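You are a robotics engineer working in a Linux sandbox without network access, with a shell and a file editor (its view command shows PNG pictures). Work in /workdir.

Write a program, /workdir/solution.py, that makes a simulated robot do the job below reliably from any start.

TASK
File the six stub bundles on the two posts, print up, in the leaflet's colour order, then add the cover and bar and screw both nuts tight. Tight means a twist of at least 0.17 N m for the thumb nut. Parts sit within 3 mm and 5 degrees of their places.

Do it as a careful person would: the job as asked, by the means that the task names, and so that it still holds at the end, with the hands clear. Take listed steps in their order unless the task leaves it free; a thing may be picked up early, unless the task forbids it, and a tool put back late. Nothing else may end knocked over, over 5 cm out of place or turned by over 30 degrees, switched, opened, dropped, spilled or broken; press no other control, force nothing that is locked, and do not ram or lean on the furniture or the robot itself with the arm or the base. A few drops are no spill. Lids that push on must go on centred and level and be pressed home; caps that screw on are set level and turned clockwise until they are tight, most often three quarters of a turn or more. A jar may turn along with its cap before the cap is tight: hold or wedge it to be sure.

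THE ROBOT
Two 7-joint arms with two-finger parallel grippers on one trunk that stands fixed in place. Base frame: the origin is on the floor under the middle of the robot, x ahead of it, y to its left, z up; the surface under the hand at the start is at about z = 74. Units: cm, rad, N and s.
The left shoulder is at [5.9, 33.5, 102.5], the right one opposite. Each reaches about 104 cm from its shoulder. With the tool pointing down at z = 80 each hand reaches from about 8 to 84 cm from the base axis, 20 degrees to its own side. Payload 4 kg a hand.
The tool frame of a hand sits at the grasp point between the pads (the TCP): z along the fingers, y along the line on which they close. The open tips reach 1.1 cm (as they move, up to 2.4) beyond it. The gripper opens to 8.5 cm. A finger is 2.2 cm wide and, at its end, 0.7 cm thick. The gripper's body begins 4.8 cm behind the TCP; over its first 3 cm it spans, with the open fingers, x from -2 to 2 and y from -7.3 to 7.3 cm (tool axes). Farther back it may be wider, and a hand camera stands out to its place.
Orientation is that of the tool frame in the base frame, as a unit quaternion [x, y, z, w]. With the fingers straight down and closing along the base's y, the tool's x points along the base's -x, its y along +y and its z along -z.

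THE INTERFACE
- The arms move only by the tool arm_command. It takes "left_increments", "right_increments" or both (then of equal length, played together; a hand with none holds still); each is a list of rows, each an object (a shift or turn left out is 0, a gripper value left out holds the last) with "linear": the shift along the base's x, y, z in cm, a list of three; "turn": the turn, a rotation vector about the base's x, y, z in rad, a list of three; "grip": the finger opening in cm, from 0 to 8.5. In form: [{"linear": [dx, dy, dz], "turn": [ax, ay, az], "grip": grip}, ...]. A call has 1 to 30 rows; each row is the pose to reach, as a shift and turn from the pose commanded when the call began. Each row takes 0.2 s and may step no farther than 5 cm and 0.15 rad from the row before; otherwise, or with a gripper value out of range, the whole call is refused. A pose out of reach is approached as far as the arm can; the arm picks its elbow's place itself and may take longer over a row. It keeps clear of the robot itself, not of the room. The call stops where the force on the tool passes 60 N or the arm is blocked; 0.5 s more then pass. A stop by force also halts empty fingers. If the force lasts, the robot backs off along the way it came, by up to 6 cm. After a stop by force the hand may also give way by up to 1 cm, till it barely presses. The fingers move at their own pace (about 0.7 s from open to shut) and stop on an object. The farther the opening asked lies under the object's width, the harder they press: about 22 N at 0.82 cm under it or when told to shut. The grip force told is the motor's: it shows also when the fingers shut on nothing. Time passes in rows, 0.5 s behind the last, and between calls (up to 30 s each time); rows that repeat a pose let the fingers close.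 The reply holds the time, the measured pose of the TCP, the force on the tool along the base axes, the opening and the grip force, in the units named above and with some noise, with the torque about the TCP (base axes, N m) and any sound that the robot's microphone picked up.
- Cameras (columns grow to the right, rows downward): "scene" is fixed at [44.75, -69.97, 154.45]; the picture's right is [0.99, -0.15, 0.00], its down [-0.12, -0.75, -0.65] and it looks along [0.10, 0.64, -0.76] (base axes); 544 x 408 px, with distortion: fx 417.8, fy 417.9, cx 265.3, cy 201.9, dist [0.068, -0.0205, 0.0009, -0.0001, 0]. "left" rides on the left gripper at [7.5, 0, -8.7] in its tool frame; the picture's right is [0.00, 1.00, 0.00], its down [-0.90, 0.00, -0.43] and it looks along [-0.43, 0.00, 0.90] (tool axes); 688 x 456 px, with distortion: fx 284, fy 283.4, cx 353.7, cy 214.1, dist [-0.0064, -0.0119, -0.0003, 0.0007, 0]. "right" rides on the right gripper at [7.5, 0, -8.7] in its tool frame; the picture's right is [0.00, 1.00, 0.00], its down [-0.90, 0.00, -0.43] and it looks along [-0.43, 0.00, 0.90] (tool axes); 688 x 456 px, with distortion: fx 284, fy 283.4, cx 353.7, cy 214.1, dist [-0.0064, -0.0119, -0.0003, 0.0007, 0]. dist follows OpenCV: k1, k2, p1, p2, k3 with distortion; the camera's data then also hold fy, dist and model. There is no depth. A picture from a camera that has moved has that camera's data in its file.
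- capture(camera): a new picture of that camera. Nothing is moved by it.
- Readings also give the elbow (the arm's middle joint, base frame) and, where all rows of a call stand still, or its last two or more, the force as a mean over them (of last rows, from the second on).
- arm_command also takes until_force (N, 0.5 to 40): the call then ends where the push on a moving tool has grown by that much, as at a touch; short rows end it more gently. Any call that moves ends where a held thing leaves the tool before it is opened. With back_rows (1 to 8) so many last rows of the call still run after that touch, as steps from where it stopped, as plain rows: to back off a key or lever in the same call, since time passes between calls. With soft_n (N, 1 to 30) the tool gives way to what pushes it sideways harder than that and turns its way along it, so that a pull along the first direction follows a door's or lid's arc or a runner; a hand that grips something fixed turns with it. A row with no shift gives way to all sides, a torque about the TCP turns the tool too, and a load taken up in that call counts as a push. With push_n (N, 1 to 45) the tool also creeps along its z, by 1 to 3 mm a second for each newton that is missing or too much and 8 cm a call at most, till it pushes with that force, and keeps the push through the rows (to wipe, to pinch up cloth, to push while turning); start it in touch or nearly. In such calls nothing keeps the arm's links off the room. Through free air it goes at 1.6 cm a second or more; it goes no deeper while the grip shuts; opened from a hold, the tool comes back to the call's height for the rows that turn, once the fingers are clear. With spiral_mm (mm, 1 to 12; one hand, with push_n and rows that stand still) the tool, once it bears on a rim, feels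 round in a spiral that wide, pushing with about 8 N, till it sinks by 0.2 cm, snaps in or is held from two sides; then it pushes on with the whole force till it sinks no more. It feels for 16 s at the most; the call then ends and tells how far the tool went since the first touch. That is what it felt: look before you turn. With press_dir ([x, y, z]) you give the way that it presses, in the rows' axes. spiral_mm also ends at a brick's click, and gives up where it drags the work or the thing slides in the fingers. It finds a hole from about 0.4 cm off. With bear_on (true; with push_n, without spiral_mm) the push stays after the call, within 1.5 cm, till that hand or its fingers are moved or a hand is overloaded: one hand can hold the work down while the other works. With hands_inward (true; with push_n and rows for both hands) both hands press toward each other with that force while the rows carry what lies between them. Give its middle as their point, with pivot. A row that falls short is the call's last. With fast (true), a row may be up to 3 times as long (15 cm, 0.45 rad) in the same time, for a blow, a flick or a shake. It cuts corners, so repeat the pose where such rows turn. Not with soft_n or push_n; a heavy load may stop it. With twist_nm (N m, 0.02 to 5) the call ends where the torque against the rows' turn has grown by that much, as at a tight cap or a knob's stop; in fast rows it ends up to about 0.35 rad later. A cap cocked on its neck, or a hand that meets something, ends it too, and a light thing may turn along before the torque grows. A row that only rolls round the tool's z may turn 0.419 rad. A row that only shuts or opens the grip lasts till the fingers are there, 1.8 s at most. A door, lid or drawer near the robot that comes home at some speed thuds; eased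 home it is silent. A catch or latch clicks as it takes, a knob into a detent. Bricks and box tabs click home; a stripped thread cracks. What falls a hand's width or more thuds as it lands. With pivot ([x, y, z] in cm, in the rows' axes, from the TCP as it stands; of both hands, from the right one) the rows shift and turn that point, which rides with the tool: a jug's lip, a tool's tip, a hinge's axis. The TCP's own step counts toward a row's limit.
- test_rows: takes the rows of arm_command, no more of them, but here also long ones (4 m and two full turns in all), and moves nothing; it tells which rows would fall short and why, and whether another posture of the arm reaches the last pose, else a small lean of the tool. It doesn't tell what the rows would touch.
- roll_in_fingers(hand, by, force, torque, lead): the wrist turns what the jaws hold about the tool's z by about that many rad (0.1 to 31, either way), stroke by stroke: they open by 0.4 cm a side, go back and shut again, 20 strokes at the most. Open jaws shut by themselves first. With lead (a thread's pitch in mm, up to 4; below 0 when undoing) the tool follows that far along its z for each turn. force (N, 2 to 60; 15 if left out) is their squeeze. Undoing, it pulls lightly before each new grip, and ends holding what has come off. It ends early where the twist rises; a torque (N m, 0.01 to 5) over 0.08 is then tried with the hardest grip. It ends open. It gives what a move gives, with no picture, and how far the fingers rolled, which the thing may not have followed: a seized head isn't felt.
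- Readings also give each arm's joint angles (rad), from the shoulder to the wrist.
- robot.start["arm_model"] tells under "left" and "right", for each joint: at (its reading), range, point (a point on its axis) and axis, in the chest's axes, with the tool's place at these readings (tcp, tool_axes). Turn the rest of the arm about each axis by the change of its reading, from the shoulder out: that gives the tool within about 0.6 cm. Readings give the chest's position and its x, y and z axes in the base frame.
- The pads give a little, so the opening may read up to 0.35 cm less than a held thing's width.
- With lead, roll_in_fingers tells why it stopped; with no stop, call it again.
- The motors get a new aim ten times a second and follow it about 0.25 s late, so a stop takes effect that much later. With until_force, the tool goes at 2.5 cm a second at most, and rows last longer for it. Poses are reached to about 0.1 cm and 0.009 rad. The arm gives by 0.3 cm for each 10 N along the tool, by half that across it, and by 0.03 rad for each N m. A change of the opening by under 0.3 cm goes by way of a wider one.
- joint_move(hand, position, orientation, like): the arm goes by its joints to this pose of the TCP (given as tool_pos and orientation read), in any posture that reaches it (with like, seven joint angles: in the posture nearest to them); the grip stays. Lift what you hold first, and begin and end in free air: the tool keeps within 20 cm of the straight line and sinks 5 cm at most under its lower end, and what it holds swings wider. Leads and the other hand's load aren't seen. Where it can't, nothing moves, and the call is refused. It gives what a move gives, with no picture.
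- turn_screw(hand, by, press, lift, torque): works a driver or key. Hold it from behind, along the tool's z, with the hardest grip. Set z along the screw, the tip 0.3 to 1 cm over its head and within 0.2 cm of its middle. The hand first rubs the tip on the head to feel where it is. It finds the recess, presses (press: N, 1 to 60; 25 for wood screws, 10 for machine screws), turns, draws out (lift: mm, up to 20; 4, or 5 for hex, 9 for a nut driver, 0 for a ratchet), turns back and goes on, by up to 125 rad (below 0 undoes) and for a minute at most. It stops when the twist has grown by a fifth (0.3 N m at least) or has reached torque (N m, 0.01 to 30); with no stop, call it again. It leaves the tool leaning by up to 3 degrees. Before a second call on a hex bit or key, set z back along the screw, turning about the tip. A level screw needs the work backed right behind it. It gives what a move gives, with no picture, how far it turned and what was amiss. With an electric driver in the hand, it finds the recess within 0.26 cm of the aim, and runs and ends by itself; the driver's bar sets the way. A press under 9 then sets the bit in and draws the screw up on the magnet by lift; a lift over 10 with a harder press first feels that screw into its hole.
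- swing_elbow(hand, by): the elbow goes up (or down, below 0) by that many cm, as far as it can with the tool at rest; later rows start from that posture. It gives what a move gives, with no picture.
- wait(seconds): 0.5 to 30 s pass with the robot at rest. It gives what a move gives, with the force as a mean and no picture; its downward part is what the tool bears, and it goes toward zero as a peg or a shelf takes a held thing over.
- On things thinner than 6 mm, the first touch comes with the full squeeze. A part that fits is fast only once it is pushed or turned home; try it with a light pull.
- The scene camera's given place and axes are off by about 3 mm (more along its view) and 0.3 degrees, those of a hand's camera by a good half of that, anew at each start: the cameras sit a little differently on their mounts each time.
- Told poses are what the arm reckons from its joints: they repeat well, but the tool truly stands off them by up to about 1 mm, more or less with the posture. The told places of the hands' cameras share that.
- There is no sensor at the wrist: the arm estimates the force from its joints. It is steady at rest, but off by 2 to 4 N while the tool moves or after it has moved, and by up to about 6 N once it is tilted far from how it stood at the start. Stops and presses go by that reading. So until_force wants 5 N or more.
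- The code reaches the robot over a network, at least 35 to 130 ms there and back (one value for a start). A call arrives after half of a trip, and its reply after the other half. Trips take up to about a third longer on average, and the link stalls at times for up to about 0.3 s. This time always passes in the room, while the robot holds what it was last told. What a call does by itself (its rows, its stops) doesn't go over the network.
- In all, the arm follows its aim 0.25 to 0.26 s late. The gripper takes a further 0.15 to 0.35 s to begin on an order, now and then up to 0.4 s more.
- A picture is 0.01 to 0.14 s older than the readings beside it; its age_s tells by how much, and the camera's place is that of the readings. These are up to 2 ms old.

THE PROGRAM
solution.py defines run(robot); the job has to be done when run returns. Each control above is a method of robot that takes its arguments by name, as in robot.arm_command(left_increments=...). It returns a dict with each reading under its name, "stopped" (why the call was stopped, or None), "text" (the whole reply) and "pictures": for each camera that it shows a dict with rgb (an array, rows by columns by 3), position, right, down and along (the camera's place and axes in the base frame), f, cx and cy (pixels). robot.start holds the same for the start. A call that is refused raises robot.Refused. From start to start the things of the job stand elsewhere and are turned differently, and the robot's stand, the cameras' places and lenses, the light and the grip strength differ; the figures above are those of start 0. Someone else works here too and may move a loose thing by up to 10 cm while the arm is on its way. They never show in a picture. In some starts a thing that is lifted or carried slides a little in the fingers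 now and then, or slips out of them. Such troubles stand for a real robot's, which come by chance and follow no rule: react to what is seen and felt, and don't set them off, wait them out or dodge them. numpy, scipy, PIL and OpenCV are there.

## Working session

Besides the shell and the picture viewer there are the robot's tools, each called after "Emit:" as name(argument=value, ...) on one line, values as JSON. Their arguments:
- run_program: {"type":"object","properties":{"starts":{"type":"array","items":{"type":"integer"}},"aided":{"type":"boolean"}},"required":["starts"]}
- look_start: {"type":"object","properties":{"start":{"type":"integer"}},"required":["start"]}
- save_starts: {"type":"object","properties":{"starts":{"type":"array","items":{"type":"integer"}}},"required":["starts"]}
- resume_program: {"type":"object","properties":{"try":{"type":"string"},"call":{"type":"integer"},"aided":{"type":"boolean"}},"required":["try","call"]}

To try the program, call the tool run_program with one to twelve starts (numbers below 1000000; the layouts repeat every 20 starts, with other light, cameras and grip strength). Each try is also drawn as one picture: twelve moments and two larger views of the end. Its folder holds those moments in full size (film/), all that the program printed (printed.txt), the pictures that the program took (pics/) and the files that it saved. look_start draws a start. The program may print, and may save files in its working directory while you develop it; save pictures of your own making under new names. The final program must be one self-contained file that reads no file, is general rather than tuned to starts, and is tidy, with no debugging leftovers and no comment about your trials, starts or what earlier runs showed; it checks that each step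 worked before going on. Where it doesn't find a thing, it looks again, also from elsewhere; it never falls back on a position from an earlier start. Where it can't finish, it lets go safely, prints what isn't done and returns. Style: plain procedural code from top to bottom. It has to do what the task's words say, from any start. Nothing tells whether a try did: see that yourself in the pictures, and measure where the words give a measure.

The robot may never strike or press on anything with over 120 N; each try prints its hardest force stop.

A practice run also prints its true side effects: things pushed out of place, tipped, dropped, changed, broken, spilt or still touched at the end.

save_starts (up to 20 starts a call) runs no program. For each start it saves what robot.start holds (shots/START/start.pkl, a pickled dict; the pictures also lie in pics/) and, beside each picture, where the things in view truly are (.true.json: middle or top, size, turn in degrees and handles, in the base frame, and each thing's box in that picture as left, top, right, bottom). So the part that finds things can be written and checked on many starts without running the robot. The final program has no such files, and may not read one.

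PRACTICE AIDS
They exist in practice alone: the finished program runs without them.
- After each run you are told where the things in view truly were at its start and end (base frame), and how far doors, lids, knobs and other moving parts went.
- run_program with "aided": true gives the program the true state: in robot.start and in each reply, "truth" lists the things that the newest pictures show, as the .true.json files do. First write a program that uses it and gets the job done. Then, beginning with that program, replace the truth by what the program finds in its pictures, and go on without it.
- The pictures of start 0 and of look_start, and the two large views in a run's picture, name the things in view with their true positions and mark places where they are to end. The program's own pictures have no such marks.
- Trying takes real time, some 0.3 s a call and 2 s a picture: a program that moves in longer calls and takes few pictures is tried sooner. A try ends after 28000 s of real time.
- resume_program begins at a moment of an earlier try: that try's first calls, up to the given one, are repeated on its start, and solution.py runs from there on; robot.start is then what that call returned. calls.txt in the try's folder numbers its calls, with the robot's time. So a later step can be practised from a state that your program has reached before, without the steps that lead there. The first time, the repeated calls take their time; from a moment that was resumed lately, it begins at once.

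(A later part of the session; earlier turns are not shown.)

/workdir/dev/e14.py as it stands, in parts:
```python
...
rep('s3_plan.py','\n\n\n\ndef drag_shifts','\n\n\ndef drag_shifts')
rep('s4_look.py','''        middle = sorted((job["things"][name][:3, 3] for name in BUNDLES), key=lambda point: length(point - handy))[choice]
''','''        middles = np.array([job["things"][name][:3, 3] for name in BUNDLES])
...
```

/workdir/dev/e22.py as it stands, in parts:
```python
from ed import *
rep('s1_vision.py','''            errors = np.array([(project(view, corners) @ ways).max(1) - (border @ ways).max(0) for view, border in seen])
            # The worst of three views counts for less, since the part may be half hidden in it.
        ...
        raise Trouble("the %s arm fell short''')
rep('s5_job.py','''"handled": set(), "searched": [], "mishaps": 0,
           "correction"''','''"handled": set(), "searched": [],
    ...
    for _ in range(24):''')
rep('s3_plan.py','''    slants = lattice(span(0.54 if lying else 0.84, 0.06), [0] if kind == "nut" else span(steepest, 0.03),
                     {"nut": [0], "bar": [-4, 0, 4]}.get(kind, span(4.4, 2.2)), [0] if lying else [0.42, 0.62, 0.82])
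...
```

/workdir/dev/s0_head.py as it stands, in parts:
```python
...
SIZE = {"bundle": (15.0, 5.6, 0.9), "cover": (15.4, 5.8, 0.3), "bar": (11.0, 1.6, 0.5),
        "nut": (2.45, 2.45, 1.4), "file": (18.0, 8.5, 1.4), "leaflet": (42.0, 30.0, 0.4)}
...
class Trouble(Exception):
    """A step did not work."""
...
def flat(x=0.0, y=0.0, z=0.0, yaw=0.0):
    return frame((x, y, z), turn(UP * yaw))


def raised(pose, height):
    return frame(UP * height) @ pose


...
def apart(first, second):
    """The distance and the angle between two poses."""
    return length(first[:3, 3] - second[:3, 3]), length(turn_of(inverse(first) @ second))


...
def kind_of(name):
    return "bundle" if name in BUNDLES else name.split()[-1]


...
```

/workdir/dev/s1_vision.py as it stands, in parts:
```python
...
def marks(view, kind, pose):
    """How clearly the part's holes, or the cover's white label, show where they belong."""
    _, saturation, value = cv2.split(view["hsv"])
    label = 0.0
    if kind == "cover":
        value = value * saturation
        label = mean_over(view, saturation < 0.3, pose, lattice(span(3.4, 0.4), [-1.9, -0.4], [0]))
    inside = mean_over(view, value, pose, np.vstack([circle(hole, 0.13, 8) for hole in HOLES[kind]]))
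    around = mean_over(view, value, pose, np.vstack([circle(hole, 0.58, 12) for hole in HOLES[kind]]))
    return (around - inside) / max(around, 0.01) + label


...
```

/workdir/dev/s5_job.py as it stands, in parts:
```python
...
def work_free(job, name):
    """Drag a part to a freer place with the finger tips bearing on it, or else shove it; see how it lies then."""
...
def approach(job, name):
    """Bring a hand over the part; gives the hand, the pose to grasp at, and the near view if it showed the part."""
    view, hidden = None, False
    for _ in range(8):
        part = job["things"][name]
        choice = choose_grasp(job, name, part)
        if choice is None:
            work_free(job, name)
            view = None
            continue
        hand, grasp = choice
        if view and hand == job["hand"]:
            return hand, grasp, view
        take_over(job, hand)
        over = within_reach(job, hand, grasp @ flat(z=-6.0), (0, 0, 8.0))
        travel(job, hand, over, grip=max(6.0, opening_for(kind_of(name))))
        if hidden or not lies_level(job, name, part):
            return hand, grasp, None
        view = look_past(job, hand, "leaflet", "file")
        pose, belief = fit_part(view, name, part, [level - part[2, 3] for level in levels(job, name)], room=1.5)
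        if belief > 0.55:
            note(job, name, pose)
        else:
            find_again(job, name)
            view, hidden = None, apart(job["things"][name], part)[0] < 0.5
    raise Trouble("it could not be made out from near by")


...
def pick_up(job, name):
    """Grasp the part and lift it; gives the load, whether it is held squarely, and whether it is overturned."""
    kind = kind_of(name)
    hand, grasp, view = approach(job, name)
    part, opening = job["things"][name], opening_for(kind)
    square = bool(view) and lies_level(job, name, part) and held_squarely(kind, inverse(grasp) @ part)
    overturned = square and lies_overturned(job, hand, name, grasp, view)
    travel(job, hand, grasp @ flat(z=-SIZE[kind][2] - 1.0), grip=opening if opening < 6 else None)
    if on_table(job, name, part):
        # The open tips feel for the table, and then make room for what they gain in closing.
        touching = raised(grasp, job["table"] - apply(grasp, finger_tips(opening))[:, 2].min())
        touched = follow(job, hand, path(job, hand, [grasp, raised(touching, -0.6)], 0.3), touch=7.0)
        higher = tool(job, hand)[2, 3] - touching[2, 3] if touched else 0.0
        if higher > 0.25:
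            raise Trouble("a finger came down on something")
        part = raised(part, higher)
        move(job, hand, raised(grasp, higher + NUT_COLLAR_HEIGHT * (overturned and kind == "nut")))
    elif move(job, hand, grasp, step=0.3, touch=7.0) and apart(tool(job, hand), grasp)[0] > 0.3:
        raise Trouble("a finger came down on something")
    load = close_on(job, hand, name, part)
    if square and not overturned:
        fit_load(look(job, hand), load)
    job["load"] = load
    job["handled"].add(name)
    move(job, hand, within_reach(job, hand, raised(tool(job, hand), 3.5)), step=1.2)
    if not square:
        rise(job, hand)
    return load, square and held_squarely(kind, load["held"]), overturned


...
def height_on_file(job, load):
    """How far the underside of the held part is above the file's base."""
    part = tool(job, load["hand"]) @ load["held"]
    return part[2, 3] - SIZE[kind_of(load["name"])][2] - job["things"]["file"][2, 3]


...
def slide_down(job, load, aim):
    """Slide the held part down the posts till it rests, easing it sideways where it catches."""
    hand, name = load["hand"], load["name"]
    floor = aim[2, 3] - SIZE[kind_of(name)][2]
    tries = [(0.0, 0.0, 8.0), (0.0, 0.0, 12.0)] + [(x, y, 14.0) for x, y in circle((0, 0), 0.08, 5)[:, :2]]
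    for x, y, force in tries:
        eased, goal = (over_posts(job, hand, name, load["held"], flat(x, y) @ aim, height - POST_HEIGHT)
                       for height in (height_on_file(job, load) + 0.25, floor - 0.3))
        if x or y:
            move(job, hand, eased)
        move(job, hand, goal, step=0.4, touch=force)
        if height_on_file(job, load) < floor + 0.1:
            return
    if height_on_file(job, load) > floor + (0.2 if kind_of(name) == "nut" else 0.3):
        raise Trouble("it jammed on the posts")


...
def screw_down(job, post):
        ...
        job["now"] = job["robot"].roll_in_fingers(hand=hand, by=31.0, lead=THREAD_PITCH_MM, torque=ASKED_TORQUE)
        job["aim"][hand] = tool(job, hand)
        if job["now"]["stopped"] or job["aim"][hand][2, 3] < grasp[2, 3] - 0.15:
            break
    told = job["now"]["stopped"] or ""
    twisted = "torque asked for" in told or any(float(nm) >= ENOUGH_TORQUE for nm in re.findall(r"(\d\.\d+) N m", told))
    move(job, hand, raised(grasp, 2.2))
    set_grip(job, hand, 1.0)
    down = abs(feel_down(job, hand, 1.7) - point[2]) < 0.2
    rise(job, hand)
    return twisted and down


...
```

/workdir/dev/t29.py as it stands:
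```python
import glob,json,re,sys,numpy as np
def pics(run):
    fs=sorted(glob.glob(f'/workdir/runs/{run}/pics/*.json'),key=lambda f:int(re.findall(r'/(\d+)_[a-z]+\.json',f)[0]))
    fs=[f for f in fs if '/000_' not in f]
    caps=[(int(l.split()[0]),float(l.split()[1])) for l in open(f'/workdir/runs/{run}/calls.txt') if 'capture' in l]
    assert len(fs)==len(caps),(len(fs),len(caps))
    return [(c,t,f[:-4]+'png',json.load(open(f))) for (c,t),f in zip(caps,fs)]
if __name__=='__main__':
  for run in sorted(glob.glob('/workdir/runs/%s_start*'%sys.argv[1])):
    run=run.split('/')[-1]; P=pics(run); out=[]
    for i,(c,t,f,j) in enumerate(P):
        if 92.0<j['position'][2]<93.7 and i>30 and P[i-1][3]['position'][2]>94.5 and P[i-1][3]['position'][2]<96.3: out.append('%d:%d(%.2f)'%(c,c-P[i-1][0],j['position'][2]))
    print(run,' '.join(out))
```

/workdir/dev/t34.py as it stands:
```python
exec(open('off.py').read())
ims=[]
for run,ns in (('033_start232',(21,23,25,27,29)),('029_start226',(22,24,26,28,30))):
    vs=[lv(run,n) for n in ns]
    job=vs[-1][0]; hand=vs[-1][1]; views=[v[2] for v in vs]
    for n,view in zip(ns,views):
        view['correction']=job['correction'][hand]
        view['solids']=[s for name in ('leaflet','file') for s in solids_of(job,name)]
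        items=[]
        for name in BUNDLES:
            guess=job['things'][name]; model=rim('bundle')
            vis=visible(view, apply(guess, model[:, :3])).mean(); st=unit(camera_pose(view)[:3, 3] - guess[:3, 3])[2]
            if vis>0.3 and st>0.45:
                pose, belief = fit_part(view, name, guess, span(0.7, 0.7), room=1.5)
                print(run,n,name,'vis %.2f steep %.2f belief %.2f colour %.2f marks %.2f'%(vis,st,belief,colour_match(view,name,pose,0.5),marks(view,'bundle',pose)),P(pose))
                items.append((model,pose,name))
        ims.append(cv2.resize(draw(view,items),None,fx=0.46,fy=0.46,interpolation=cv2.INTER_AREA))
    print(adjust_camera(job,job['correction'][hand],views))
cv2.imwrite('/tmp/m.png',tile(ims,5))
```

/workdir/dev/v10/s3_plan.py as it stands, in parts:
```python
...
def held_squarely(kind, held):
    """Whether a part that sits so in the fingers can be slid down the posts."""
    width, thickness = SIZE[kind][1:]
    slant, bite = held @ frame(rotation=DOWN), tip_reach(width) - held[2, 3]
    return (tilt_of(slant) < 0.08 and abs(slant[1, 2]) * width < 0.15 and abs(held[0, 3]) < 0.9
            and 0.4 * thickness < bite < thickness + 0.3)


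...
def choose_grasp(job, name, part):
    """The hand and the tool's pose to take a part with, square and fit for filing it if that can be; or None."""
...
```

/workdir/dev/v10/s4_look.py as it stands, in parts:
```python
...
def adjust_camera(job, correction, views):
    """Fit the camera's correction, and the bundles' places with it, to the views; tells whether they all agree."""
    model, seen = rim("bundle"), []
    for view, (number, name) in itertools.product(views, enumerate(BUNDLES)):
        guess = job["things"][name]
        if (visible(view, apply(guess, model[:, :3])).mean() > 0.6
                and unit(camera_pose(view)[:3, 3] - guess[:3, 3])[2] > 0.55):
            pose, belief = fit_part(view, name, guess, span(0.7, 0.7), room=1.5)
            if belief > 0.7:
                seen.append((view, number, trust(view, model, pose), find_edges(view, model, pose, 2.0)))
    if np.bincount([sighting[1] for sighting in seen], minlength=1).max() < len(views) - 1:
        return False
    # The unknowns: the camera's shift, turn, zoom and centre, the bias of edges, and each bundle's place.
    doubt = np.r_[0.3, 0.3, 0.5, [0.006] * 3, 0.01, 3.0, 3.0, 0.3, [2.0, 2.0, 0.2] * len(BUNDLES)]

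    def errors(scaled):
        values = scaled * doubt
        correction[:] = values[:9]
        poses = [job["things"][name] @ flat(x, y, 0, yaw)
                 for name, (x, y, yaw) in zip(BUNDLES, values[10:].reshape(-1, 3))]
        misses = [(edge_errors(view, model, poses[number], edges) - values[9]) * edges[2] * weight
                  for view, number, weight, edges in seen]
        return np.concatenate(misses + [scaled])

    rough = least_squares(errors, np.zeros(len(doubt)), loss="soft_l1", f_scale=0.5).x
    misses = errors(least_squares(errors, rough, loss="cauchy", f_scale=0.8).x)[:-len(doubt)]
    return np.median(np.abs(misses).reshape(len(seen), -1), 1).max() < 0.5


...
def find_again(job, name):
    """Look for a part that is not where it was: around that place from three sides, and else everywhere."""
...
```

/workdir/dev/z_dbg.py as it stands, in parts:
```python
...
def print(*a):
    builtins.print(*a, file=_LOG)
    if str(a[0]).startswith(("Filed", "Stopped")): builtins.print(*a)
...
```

View /tmp/m.png

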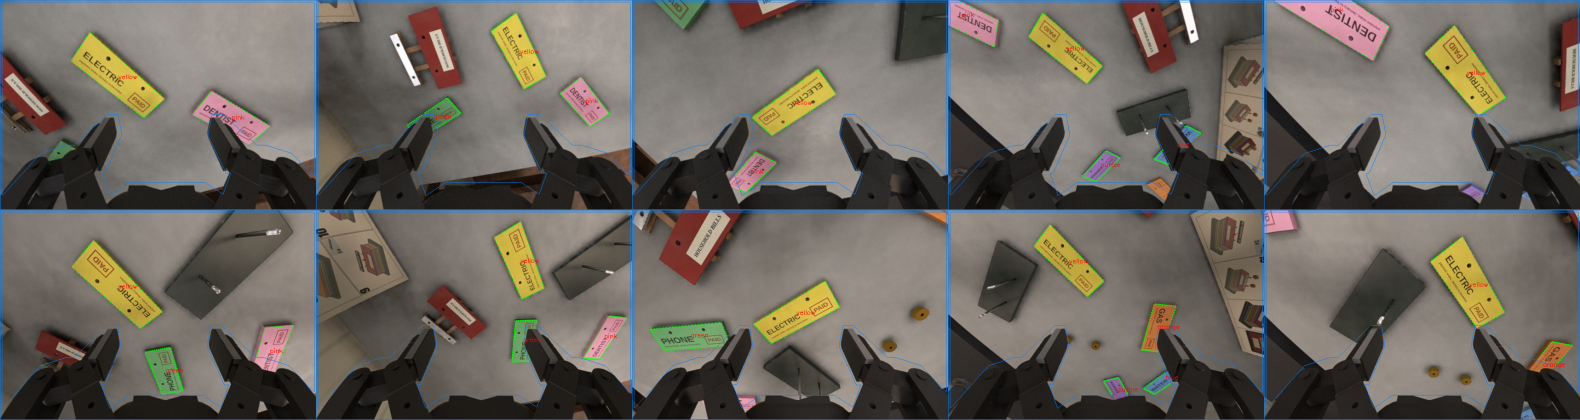

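```bash
cd /workdir/dev; python - <<'EOF'
def rep(p,old,new):
    s=open(p).read(); assert s.count(old)==1,(p,old); open(p,'w').write(s.replace(old,new))
rep('s1_vision.py','''    return (around - inside) / max(around, 0.01) + label
''','''    return label + (1 - inside / around if inside and around else 0.0)
''')
rep('s4_look.py','''            if belief > 0.7:
                seen.append''','''            pose = min(pose, pose @ flat(yaw=np.pi), key=lambda way: apart(way, guess)[1])
            if belief > 0.7:
                seen.append''')
rep('s5_job.py','''        if higher > 0.25:
            raise Trouble("a finger came down on something")
        part = raised(part, higher)
''','''        if higher > min(0.4, SIZE[kind][2] - 0.05):
            raise Trouble("a finger came down on something")
''')
rep('s3_plan.py','''and 0.4 * thickness < bite''','''and thickness / 2 - 0.15 < bite''')
rep('s5_job.py','''        if height_on_file(job, load) < floor + 0.1:
            return
    if height_on_file(job, load) > floor + (0.2 if kind_of(name) == "nut" else 0.3):
''','''        if height_on_file(job, load) < floor + (0.25 if kind_of(name) == "nut" else 0.1):
            return
    if height_on_file(job, load) > floor + 0.3:
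''')
rep('s5_job.py','''point[2]) < 0.2
''','''point[2]) < 0.25
''')
rep('s5_job.py','''    for _ in range(8):
        part = job["things"][name]
        choice = choose_grasp(job, name, part)
        if choice is None:
            work_free(job, name)
            view = None
''','''    for again in range(9):
        part = job["things"][name]
        choice = choose_grasp(job, name, part)
        if choice is None:
            if again or job["mishaps"]:
                work_free(job, name)
            else:
                find_again(job, name)
            view = None
''')
EOF
python t34.py | grep -v vis; python build.py final; python lint.py | grep -v "unused local"; cat r18.sh; sed -n 1,60p t18.py; ls /tmp/*18* 2>/dev/null
```

```text
True
True
1874 lines
unused globals {'run'}
long lines []
export OMP_NUM_THREADS=1; python t18.py 0 2 "$1" > ../tmp/a0.txt & python t18.py 1 2 "$1" > ../tmp/a1.txt; wait; sort ../tmp/a0.txt ../tmp/a1.txt > ../tmp/new.txt; wc -l ../tmp/new.txt; grep -v " ok " ../tmp/new.txt; echo; grep " ok " ../tmp/new.txt | awk '$(NF-2)>0.55 && $(NF-2)<9'; grep -E " ok 0\.[4-9]" ../tmp/new.txt
from off import *
import re
KEY={'cover':'red','bar':'cla','nut':'thu'}
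def cases(pat):
    for run in sorted(glob.glob('/workdir/runs/'+pat)):
        run=os.path.basename(run); ns=sorted(int(re.findall(r'(\d+)\.pkl',f)[0]) for f in glob.glob(f'/workdir/runs/{run}/view_*.pkl')); cnt={}
        for l in open(f'/workdir/runs/{run}/log.txt'):
            m=re.match(r'\[(\d+) \d+s\] AROUND (\w+( nut)?) ',l)
            if m:
                cnt[m[2]]=cnt.get(m[2],0)+1
                if cnt[m[2]]<=(6 if 'nut' in m[2] else 3): yield run,m[2],[n for n in ns if n<=int(m[1])][-3:]
def get(run,name,ns):
    views=[]
    for n in ns:
        job,h,v=lv(run,n); job.setdefault('searched',[]); job.setdefault('unreached',[]); v['solids']=[s for k in('leaflet','file') for s in solids_of(job,k)]; views.append(v)
        if n==ns[0]: T=[]
        T+=job['truth']['things'] if isinstance(job['truth'],dict) else job['truth']
    T=[t for t in T if t['name'].startswith(KEY.get(kind_of(name),name[:3]))]
    return job,views,T
def err(name,pose,T):
    if pose is None or not T: return None
    c=apply(pose,-UP*SIZE[kind_of(name)][2]/2); t=min(T,key=lambda t:length(c-t['centre']))
    return length(c-t['centre']),t
if __name__=='__main__':
    k,K=int(sys.argv[1]),int(sys.argv[2]); only=sys.argv[3] if sys.argv[3:] else ''
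    for i,(run,name,ns) in enumerate(c for c in itertools.chain(cases('013_*'),cases('027_*')) if only in c[1]):
        if i%K!=k: continue
        job,views,T=get(run,name,ns); ms=[]
        cf,bf=coloured_fits,bar_fits
        import off
        def spy(f):
            def g(*a):
                for p,m in f(*a): ms.append((m,p)); yield p,m
            return g
        off.coloured_fits,off.bar_fits=spy(cf),spy(bf)
        pose=off.sighting_from_around(job,views,name); e=err(name,pose,T)
        off.coloured_fits,off.bar_fits=cf,bf
        good=[m for m,p in ms if T and err(name,p,T)[0]<1.2]; bad=[m for m,p in ms if not(T and err(name,p,T)[0]<1.2)]
        print(run[-3:],name,ns[-1],'NONE' if pose is None else 'WRONG' if not e or e[0]>0.8 else 'ok', e and '%.2f'%e[0], T and (e[1] if e else T[0])['centre'], T and (e[1] if e else T[0])['tilt'], 'good %.2f bad %.2f'%(min(good,default=9),min(bad,default=9)),flush=True)
/tmp/r18_after.txt
/tmp/r18_before.txt
```

```bash
cd /workdir/dev; cp ../solution.py final_034.py; mkdir -p v11; cp s?_*.py v11/
```

```text
(no output)
```

Emit:
run_program(starts=[244,245,246,247,248,249,250,251,864252,20253,777714,31415])

```text
start 244: the program ran to its end; ended at 911 s after 325 calls; force stops 0; side effects: none; picture: runs/034_start244/film.png
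truly, at the start (base frame, cm): two-post bill file middle [65.6, -13.8, 78.4], turned -11.0 degrees; blue stub bundle middle [77.5, -43.3, 74.4], turned -163.0 degrees; yellow stub bundle middle [58.4, 15.7, 74.4], turned 177.0 degrees; orange stub bundle middle [58.9, -31.5, 74.4], turned 77.0 degrees; green stub bundle middle [40.9, 22.2, 74.4], turned 60.0 degrees; pink stub bundle middle [40.1, -12.2, 74.4], turned -17.0 degrees; purple stub bundle middle [39.3, -26.4, 74.4], turned -84.0 degrees; red file cover middle [71.7, 7.0, 75.3], turned -90.0 degrees; clamp bar middle [78.8, 7.0, 75.4], turned -90.0 degrees; thumb nut middle [64.1, 0.1, 74.7], turned 118.0 degrees; thumb nut middle [78.3, -27.1, 74.7], turned 53.0 degrees
truly, at the end (base frame, cm): two-post bill file middle [65.6, -13.7, 78.4], turned -11.0 degrees; blue stub bundle middle [65.6, -13.7, 75.8], turned -11.0 degrees; yellow stub bundle middle [65.7, -13.8, 76.7], turned -12.0 degrees; orange stub bundle middle [65.6, -13.7, 77.6], turned -11.0 degrees; green stub bundle middle [65.6, -13.7, 78.5], turned -11.0 degrees; pink stub bundle middle [65.6, -13.6, 79.4], turned -11.0 degrees; purple stub bundle middle [65.7, -13.7, 80.3], turned -11.0 degrees; red file cover middle [65.6, -13.8, 80.9], turned -11.0 degrees; clamp bar middle [66.0, -12.2, 81.3], turned 169.0 degrees; thumb nut middle [69.4, -12.8, 82.2], turned -70.0 degrees; thumb nut middle [62.5, -11.5, 82.2], turned -47.0 degrees
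Filed blue, yellow, orange, green, pink, purple, the cover and the bar; both nuts are tight.

start 245: the program ran to its end; ended at 991 s after 369 calls; force stops 0; side effects: none; picture: runs/034_start245/film.png
truly, at the start (base frame, cm): two-post bill file middle [70.2, -7.8, 78.4], turned -24.0 degrees; blue stub bundle middle [66.2, -57.9, 74.4], turned -99.0 degrees; yellow stub bundle middle [65.5, 13.2, 74.4], turned -77.0 degrees; orange stub bundle middle [66.7, -33.9, 74.4], turned -85.0 degrees; green stub bundle middle [53.3, 34.9, 74.4], turned -1.0 degrees; pink stub bundle middle [50.6, 4.6, 74.4], turned -177.0 degrees; purple stub bundle middle [46.9, -17.1, 74.4], turned -74.0 degrees; red file cover middle [75.7, 16.8, 75.3], turned -89.0 degrees; clamp bar middle [82.8, 17.0, 75.4], turned -89.0 degrees; thumb nut middle [75.6, -22.5, 74.7], turned 55.0 degrees; thumb nut middle [77.2, -33.0, 74.7], turned 49.0 degrees
truly, at the end (base frame, cm): two-post bill file middle [70.2, -7.8, 78.4], turned -24.0 degrees; blue stub bundle middle [70.3, -7.8, 75.8], turned -24.0 degrees; yellow stub bundle middle [70.3, -7.9, 76.7], turned -24.0 degrees; orange stub bundle middle [70.2, -7.8, 77.6], turned -24.0 degrees; green stub bundle middle [70.2, -7.7, 78.5], turned -24.0 degrees; pink stub bundle middle [70.3, -7.8, 79.4], turned -24.0 degrees; purple stub bundle middle [70.2, -7.8, 80.3], turned -24.0 degrees; red file cover middle [70.3, -7.8, 80.9], turned -24.0 degrees; clamp bar middle [71.0, -6.3, 81.3], turned 156.0 degrees; thumb nut middle [67.7, -4.9, 82.2], turned -54.0 degrees
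Filed blue, yellow, orange, green, pink, purple, the cover and the bar; both nuts are tight.

start 246: the program ran to its end; ended at 887 s after 301 calls; force stops 0; side effects: none; picture: runs/034_start246/film.png
truly, at the start (base frame, cm): two-post bill file middle [42.0, 16.5, 78.4], turned -158.0 degrees; blue stub bundle middle [61.3, -34.0, 74.4], turned 21.0 degrees; yellow stub bundle middle [58.1, 12.2, 74.4], turned -79.0 degrees; orange stub bundle middle [67.3, -13.4, 74.4], turned -128.0 degrees; green stub bundle middle [61.3, 33.5, 74.4], turned -106.0 degrees; pink stub bundle middle [39.2, 39.5, 74.4], turned -114.0 degrees; purple stub bundle middle [44.7, -31.3, 74.4], turned -100.0 degrees; red file cover middle [75.4, 19.1, 75.3], turned -66.0 degrees; clamp bar middle [81.8, 22.0, 75.4], turned -66.0 degrees; thumb nut middle [50.1, -9.1, 74.7], turned 74.0 degrees; thumb nut middle [44.3, -3.2, 74.7], turned 151.0 degrees; cover rest middle [77.9, 20.3, 74.6], turned -66.0 degrees
truly, at the end (base frame, cm): two-post bill file middle [42.0, 16.4, 78.4], turned -158.0 degrees; blue stub bundle middle [42.0, 16.5, 75.8], turned -158.0 degrees; yellow stub bundle middle [41.9, 16.5, 76.7], turned -158.0 degrees; orange stub bundle middle [41.9, 16.4, 77.6], turned -158.0 degrees; green stub bundle middle [42.0, 16.4, 78.5], turned -158.0 degrees; pink stub bundle middle [41.9, 16.4, 79.4], turned -159.0 degrees; purple stub bundle middle [41.9, 16.4, 80.3], turned -158.0 degrees; red file cover middle [42.0, 16.4, 80.9], turned -158.0 degrees; clamp bar middle [42.6, 14.9, 81.3], turned 22.0 degrees; thumb nut middle [45.8, 16.2, 82.2], turned -10.0 degrees; thumb nut middle [39.3, 13.7, 82.2], turned -27.0 degrees
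Filed blue, yellow, orange, green, pink, purple, the cover and the bar; both nuts are tight.

start 247: the program ran to its end; ended at 924 s after 304 calls; force stops 0; side effects: none; picture: runs/034_start247/film.png
truly, at the start (base frame, cm): two-post bill file middle [61.5, -5.6, 78.4], turned -81.0 degrees; blue stub bundle middle [41.0, -38.1, 74.4], turned 6.0 degrees; yellow stub bundle middle [61.2, 13.8, 74.4], turned -81.0 degrees; orange stub bundle middle [48.6, -1.9, 74.4], turned -97.0 degrees; green stub bundle middle [70.3, 39.8, 74.4], turned 52.0 degrees; pink stub bundle middle [41.2, 32.6, 74.4], turned 3.0 degrees; purple stub bundle middle [37.7, -20.5, 74.4], turned 4.0 degrees; red file cover middle [72.1, 22.1, 75.3], turned -98.0 degrees; clamp bar middle [79.1, 21.1, 75.4], turned -98.0 degrees; thumb nut middle [51.7, -22.3, 74.7], turned -142.0 degrees; thumb nut middle [61.2, -19.1, 74.7], turned -61.0 degrees; cover rest middle [74.8, 21.7, 74.6], turned -98.0 degrees
truly, at the end (base frame, cm): two-post bill file middle [61.6, -5.6, 78.4], turned -81.0 degrees; blue stub bundle middle [61.5, -5.6, 75.8], turned -81.0 degrees; yellow stub bundle middle [61.6, -5.6, 76.7], turned -81.0 degrees; orange stub bundle middle [61.6, -5.6, 77.6], turned -81.0 degrees; green stub bundle middle [61.6, -5.6, 78.5], turned -81.0 degrees; pink stub bundle middle [61.6, -5.6, 79.4], turned -81.0 degrees; purple stub bundle middle [61.6, -5.6, 80.3], turned -81.0 degrees; red file cover middle [61.6, -5.6, 80.9], turned -81.0 degrees; clamp bar middle [63.2, -5.3, 81.3], turned -81.0 degrees; thumb nut middle [62.6, -1.9, 82.2], turned 110.0 degrees; thumb nut middle [63.7, -8.8, 82.2], turned 110.0 degrees
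Filed blue, yellow, orange, green, pink, purple, the cover and the bar; both nuts are tight.

start 248: the program ran to its end; ended at 964 s after 366 calls; force stops 0; side effects: none; picture: runs/034_start248/film.png
truly, at the start (base frame, cm): two-post bill file middle [62.1, -12.8, 78.4], turned -105.0 degrees; blue stub bundle middle [70.4, -42.6, 74.4], turned 80.0 degrees; yellow stub bundle middle [60.8, 6.8, 74.4], turned -77.0 degrees; orange stub bundle middle [37.7, -31.8, 74.4], turned -127.0 degrees; green stub bundle middle [39.8, 15.6, 74.4], turned -84.0 degrees; pink stub bundle middle [43.6, -6.4, 74.4], turned -149.0 degrees; purple stub bundle middle [58.1, -32.2, 74.4], turned 100.0 degrees; red file cover middle [74.8, 14.7, 75.3], turned -115.0 degrees; clamp bar middle [81.2, 11.6, 75.4], turned -115.0 degrees; thumb nut middle [77.3, -9.1, 74.7], turned -84.0 degrees; thumb nut middle [78.2, -33.5, 74.7], turned -180.0 degrees; cover rest middle [77.3, 13.5, 74.6], turned -115.0 degrees
truly, at the end (base frame, cm): two-post bill file middle [62.1, -12.8, 78.4], turned -105.0 degrees; blue stub bundle middle [62.0, -12.8, 75.8], turned -105.0 degrees; yellow stub bundle middle [62.1, -12.8, 76.7], turned -105.0 degrees; orange stub bundle middle [62.1, -12.9, 77.6], turned -105.0 degrees; green stub bundle middle [62.2, -12.9, 78.5], turned -105.0 degrees; pink stub bundle middle [62.2, -12.8, 79.4], turned -105.0 degrees; purple stub bundle middle [62.1, -12.9, 80.3], turned -105.0 degrees; red file cover middle [62.1, -12.9, 80.9], turned -105.0 degrees; clamp bar middle [63.6, -13.3, 81.3], turned -105.0 degrees; thumb nut middle [64.6, -9.9, 82.2], turned 178.0 degrees; thumb nut middle [62.8, -16.6, 82.2], turned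 32.0 degrees
blue: it left the fingers
pink: it left the fingers
Filed blue, yellow, orange, green, pink, purple, the cover and the bar; both nuts are tight.

start 249: the program ran to its end; ended at 1019 s after 380 calls; force stops 0; side effects: none; picture: runs/034_start249/film.png
truly, at the start (base frame, cm): two-post bill file middle [70.0, -12.6, 78.4], turned -80.0 degrees; blue stub bundle middle [44.6, -45.1, 74.4], turned 179.0 degrees; yellow stub bundle middle [49.8, -13.7, 74.4], turned 158.0 degrees; orange stub bundle middle [70.3, -43.5, 74.4], turned -80.0 degrees; green stub bundle middle [71.7, 31.1, 74.4], turned 144.0 degrees; pink stub bundle middle [64.8, 7.3, 74.4], turned -84.0 degrees; purple stub bundle middle [60.1, -37.2, 74.4], turned -95.0 degrees; red file cover middle [82.2, 11.1, 75.3], turned -123.0 degrees; clamp bar middle [88.1, 7.2, 75.4], turned -123.0 degrees; thumb nut middle [52.8, -28.4, 74.7], turned 33.0 degrees; thumb nut middle [56.5, -23.8, 74.7], turned 176.0 degrees; cover rest middle [84.5, 9.5, 74.6], turned -123.0 degrees
truly, at the end (base frame, cm): two-post bill file middle [70.0, -12.6, 78.4], turned -81.0 degrees; blue stub bundle middle [70.1, -12.6, 75.8], turned -80.0 degrees; yellow stub bundle middle [70.1, -12.6, 76.7], turned -81.0 degrees; orange stub bundle middle [70.1, -12.6, 77.6], turned -81.0 degrees; green stub bundle middle [70.1, -12.6, 78.5], turned -81.0 degrees; pink stub bundle middle [70.1, -12.6, 79.4], turned -81.0 degrees; purple stub bundle middle [70.1, -12.6, 80.3], turned -81.0 degrees; red file cover middle [70.1, -12.6, 80.9], turned -81.0 degrees; clamp bar middle [71.6, -12.4, 81.3], turned -81.0 degrees; thumb nut middle [72.2, -15.8, 82.2], turned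 -169.0 degrees; thumb nut middle [71.0, -8.9, 82.2], turned 68.0 degrees
orange: the fingers did not close on it
Filed blue, yellow, orange, green, pink, purple, the cover and the bar; both nuts are tight.

start 250: the program ran to its end; ended at 1109 s after 421 calls; force stops 0; side effects: none; picture: runs/034_start250/film.png
truly, at the start (base frame, cm): two-post bill file middle [69.8, -6.6, 78.4], turned -166.0 degrees; blue stub bundle middle [45.2, -21.8, 74.4], turned -86.0 degrees; yellow stub bundle middle [62.9, 14.8, 74.4], turned -91.0 degrees; orange stub bundle middle [75.6, -42.1, 74.4], turned -125.0 degrees; green stub bundle middle [63.1, 34.0, 74.4], turned -81.0 degrees; pink stub bundle middle [53.1, 7.7, 74.4], turned 100.0 degrees; purple stub bundle middle [62.8, -30.0, 74.4], turned -80.0 degrees; red file cover middle [71.7, 17.0, 75.3], turned -90.0 degrees; clamp bar middle [78.8, 17.0, 75.4], turned -90.0 degrees; thumb nut middle [76.9, 5.3, 74.7], turned 61.0 degrees; thumb nut middle [76.4, -24.3, 74.7], turned 97.0 degrees; cover rest middle [74.5, 17.0, 74.6], turned -90.0 degrees
truly, at the end (base frame, cm): two-post bill file middle [69.8, -6.6, 78.4], turned -166.0 degrees; blue stub bundle middle [69.9, -6.6, 75.8], turned -166.0 degrees; yellow stub bundle middle [69.9, -6.6, 76.7], turned -166.0 degrees; orange stub bundle middle [69.9, -6.7, 77.6], turned -166.0 degrees; green stub bundle middle [69.8, -6.7, 78.5], turned -166.0 degrees; pink stub bundle middle [69.9, -6.7, 79.4], turned -166.0 degrees; purple stub bundle middle [69.9, -6.7, 80.3], turned -166.0 degrees; red file cover middle [69.9, -6.7, 80.9], turned -166.0 degrees; clamp bar middle [70.2, -8.1, 81.3], turned -166.0 degrees;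 thumb nut middle [66.8, -9.0, 82.2], turned -154.0 degrees
Filed blue, yellow, orange, green, pink, purple, the cover and the bar; both nuts are tight.

start 251: the program ran to its end; ended at 1070 s after 416 calls; force stops 0; side effects: none; picture: runs/034_start251/film.png
truly, at the start (base frame, cm): two-post bill file middle [67.6, -13.9, 78.4], turned -32.0 degrees; blue stub bundle middle [49.5, -44.6, 74.4], turned 1.0 degrees; yellow stub bundle middle [57.9, 5.5, 74.4], turned -102.0 degrees; orange stub bundle middle [46.8, -12.7, 74.4], turned 178.0 degrees; green stub bundle middle [78.2, 24.7, 74.4], turned 9.0 degrees; pink stub bundle middle [56.4, 24.2, 74.4], turned 115.0 degrees; purple stub bundle middle [42.2, -30.3, 74.4], turned -100.0 degrees; red file cover middle [73.9, 8.5, 75.3], turned -74.0 degrees; clamp bar middle [80.7, 10.5, 75.4], turned -74.0 degrees; thumb nut middle [54.3, -31.0, 74.7], turned -97.0 degrees; thumb nut middle [69.2, -31.2, 74.7], turned 143.0 degrees
truly, at the end (base frame, cm): two-post bill file middle [67.6, -13.8, 78.4], turned -32.0 degrees; blue stub bundle middle [67.7, -13.9, 75.8], turned -33.0 degrees; yellow stub bundle middle [67.6, -13.8, 76.7], turned -32.0 degrees; orange stub bundle middle [67.5, -13.9, 77.6], turned -32.0 degrees; green stub bundle middle [67.7, -13.8, 78.5], turned -32.0 degrees; pink stub bundle middle [67.6, -13.7, 79.4], turned -32.0 degrees; purple stub bundle middle [67.6, -13.7, 80.3], turned -32.0 degrees; red file cover middle [67.6, -13.8, 80.9], turned -32.0 degrees; clamp bar middle [68.5, -12.4, 81.3], turned -32.0 degrees
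orange: it jammed on the posts
Filed blue, yellow, orange, green, pink, purple, the cover and the bar; both nuts are tight.

start 864252: the program ran to its end; ended at 957 s after 352 calls; force stops 0; side effects: none; picture: runs/034_start864252/film.png
truly, at the start (base frame, cm): two-post bill file middle [65.6, -6.5, 78.4], turned -7.0 degrees; blue stub bundle middle [67.6, -20.8, 74.4], turned -146.0 degrees; yellow stub bundle middle [54.8, 17.0, 74.4], turned 109.0 degrees; orange stub bundle middle [57.1, -41.1, 74.4], turned 101.0 degrees; green stub bundle middle [79.6, 27.7, 74.4], turned -159.0 degrees; pink stub bundle middle [40.0, 33.0, 74.4], turned 124.0 degrees; purple stub bundle middle [42.8, -17.9, 74.4], turned 27.0 degrees; red file cover middle [71.7, 12.0, 75.3], turned -90.0 degrees; clamp bar middle [78.8, 12.0, 75.4], turned -90.0 degrees; thumb nut middle [69.4, -53.5, 74.7], turned -148.0 degrees; thumb nut middle [67.5, -33.5, 74.7], turned 130.0 degrees
truly, at the end (base frame, cm): two-post bill file middle [65.6, -6.4, 78.4], turned -7.0 degrees; blue stub bundle middle [65.7, -6.4, 75.8], turned -7.0 degrees; yellow stub bundle middle [65.7, -6.4, 76.7], turned -7.0 degrees; orange stub bundle middle [65.7, -6.5, 77.6], turned -7.0 degrees; green stub bundle middle [65.7, -6.5, 78.5], turned -7.0 degrees; pink stub bundle middle [65.6, -6.5, 79.4], turned -7.0 degrees; purple stub bundle middle [65.6, -6.4, 80.3], turned -7.0 degrees; red file cover middle [65.6, -6.5, 80.9], turned -7.0 degrees; clamp bar middle [65.9, -4.9, 81.3], turned -7.0 degrees; thumb nut middle [62.3, -4.4, 82.2], turned 156.0 degrees; thumb nut middle [69.3, -5.3, 82.2], turned -58.0 degrees
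purple: it left the fingers
purple: it left the fingers
Filed blue, yellow, orange, green, pink, purple, the cover and the bar; both nuts are tight.

start 20253: the program ran to its end; ended at 901 s after 295 calls; force stops 0; side effects: none; picture: runs/034_start20253/film.png
truly, at the start (base frame, cm): two-post bill file middle [63.9, 3.2, 78.4], turned -118.0 degrees; blue stub bundle middle [50.3, -29.5, 74.4], turned -42.0 degrees; yellow stub bundle middle [64.0, 24.9, 74.4], turned -95.0 degrees; orange stub bundle middle [70.8, -24.1, 74.4], turned -90.0 degrees; green stub bundle middle [58.2, 37.2, 74.4], turned -180.0 degrees; pink stub bundle middle [45.4, 20.5, 74.4], turned -87.0 degrees; purple stub bundle middle [47.4, -3.0, 74.4], turned 89.0 degrees; red file cover middle [73.2, 26.4, 75.3], turned -83.0 degrees; clamp bar middle [80.3, 27.3, 75.4], turned -83.0 degrees; thumb nut middle [57.7, -18.2, 74.7], turned -88.0 degrees; thumb nut middle [62.2, -29.0, 74.7], turned -163.0 degrees; cover rest middle [76.0, 26.8, 74.6], turned -83.0 degrees
truly, at the end (base frame, cm): two-post bill file middle [63.9, 3.2, 78.4], turned -118.0 degrees; blue stub bundle middle [63.9, 3.2, 75.8], turned -118.0 degrees; yellow stub bundle middle [63.9, 3.2, 76.7], turned -118.0 degrees; orange stub bundle middle [64.0, 3.2, 77.6], turned -118.0 degrees; green stub bundle middle [63.9, 3.1, 78.5], turned -119.0 degrees; pink stub bundle middle [63.9, 3.2, 79.4], turned -118.0 degrees; purple stub bundle middle [63.9, 3.2, 80.3], turned -119.0 degrees; red file cover middle [63.9, 3.2, 80.9], turned -118.0 degrees; clamp bar middle [65.3, 2.5, 81.3], turned -118.0 degrees; thumb nut middle [63.7, -0.6, 82.2], turned 75.0 degrees; thumb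 nut middle [67.0, 5.5, 82.2], turned 1.0 degrees
Filed blue, yellow, orange, green, pink, purple, the cover and the bar; both nuts are tight.

start 777714: the program ran to its end; ended at 902 s after 320 calls; force stops 0; side effects: none; picture: runs/034_start777714/film.png
truly, at the start (base frame, cm): two-post bill file middle [60.8, -1.9, 78.4], turned -159.0 degrees; blue stub bundle middle [47.0, -28.2, 74.4], turned 169.0 degrees; yellow stub bundle middle [80.3, 1.5, 74.4], turned -92.0 degrees; orange stub bundle middle [78.0, -26.1, 74.4], turned 88.0 degrees; green stub bundle middle [48.9, 25.7, 74.4], turned 129.0 degrees; pink stub bundle middle [72.1, 42.1, 74.4], turned 17.0 degrees; purple stub bundle middle [65.4, -18.5, 74.4], turned 51.0 degrees; red file cover middle [66.5, 19.5, 75.3], turned -88.0 degrees; clamp bar middle [73.6, 19.8, 75.4], turned -88.0 degrees; thumb nut middle [66.2, -34.3, 74.7], turned -7.0 degrees; thumb nut middle [68.7, -29.4, 74.7], turned -137.0 degrees
truly, at the end (base frame, cm): two-post bill file middle [60.8, -1.9, 78.4], turned -159.0 degrees; blue stub bundle middle [60.8, -2.0, 75.8], turned -159.0 degrees; yellow stub bundle middle [60.9, -1.9, 76.7], turned -159.0 degrees; orange stub bundle middle [60.8, -2.0, 77.6], turned -159.0 degrees; green stub bundle middle [60.9, -2.0, 78.5], turned -159.0 degrees; pink stub bundle middle [60.8, -2.0, 79.4], turned -159.0 degrees; purple stub bundle middle [60.9, -2.0, 80.3], turned -159.0 degrees; red file cover middle [60.8, -2.0, 80.9], turned -159.0 degrees; clamp bar middle [61.4, -3.4, 81.3], turned -159.0 degrees; thumb nut middle [58.1, -4.7, 82.2], turned -154.0 degrees; thumb nut middle [64.6, -2.2, 82.2], turned 128.0 degrees
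Filed blue, yellow, orange, green, pink, purple, the cover and the bar; both nuts are tight.

start 31415: the program ran to its end; ended at 1040 s after 397 calls; force stops 0; side effects: none; picture: runs/034_start31415/film.png
truly, at the start (base frame, cm): two-post bill file middle [70.7, 3.2, 78.4], turned 30.0 degrees; blue stub bundle middle [43.0, -29.0, 74.4], turned 164.0 degrees; yellow stub bundle middle [74.1, 35.8, 74.4], turned -171.0 degrees; orange stub bundle middle [70.1, -23.5, 74.4], turned 65.0 degrees; green stub bundle middle [43.7, 28.1, 74.4], turned 166.0 degrees; pink stub bundle middle [48.0, 14.0, 74.4], turned -166.0 degrees; purple stub bundle middle [47.7, -7.4, 74.4], turned 14.0 degrees; red file cover middle [73.6, 21.5, 75.3], turned -103.0 degrees; clamp bar middle [80.5, 20.0, 75.4], turned -103.0 degrees; thumb nut middle [58.4, -15.4, 74.7], turned 135.0 degrees; thumb nut middle [59.1, -31.7, 74.7], turned 175.0 degrees
truly, at the end (base frame, cm): two-post bill file middle [70.7, 3.2, 78.4], turned 30.0 degrees; blue stub bundle middle [70.8, 3.2, 75.8], turned 30.0 degrees; yellow stub bundle middle [70.7, 3.2, 76.7], turned 30.0 degrees; orange stub bundle middle [70.7, 3.2, 77.6], turned 30.0 degrees; green stub bundle middle [70.8, 3.2, 78.5], turned 30.0 degrees; pink stub bundle middle [70.7, 3.2, 79.4], turned 30.0 degrees; purple stub bundle middle [70.7, 3.2, 80.3], turned 30.0 degrees; red file cover middle [70.8, 3.2, 80.9], turned 30.0 degrees; clamp bar middle [69.9, 4.5, 81.3], turned -150.0 degrees; thumb nut middle [66.8, 2.9, 82.2], turned 42.0 degrees; thumb nut middle [72.9, 6.3, 82.2], turned 22.0 degrees
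orange: stopped in row 1 (left hand): the held thing left the tool; the commanded pose is now the measured one
pink: it left the fingers
Filed blue, yellow, orange, green, pink, purple, the cover and the bar; both nuts are tight.
```

```bash
cd /workdir/dev; python - <<'EOF'
import cv2,numpy as np,glob
from t29 import pics
ims=[]
for run in sorted(glob.glob('/workdir/runs/034_*')):
    run=run.split('/')[-1]; P=pics(run)
    c,t,f,j=P[-1]
    im=cv2.imread(f)[0:380,150:550].copy(); cv2.putText(im,run[9:],(5,22),0,0.8,(0,0,255),2); ims.append(im)
    first=next(c for c,t,f,j in P if j['position'][2]<86)
    print(run,'first grasp at call',first)
cv2.imwrite('/tmp/m1.png',np.vstack([np.hstack(ims[i:i+4]) for i in range(0,12,4)]))
EOF
python t29.py 034
```

```text
034_start20253 first grasp at call 65
034_start244 first grasp at call 65
034_start245 first grasp at call 66
034_start246 first grasp at call 65
034_start247 first grasp at call 65
034_start248 first grasp at call 67
034_start249 first grasp at call 67
034_start250 first grasp at call 65
034_start251 first grasp at call 65
034_start31415 first grasp at call 64
034_start777714 first grasp at call 65
034_start864252 first grasp at call 65
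034_start20253 193:2(92.32) 223:5(93.69) 242:5(92.76)
034_start244 257:16(93.21) 275:5(93.22)
034_start245 298:15(93.18) 317:6(93.66)
034_start246 232:5(93.37) 252:7(93.32)
034_start247 192:2(92.26) 233:10(93.20) 251:5(93.09)
034_start248 267:2(92.07) 298:5(92.97) 318:7(93.10)
034_start249 209:2(93.16) 246:2(93.17) 285:20(92.99) 311:16(93.17) 331:7(93.19)
034_start250 208:18(92.80) 243:3(92.29) 300:3(92.66) 349:7(93.11)
034_start251 335:15(93.21) 353:5(93.07)
034_start31415 293:5(93.35)
034_start777714 220:2(92.32) 252:5(93.18) 270:5(93.18)
034_start864252 282:5(93.11) 302:7(93.11)
```

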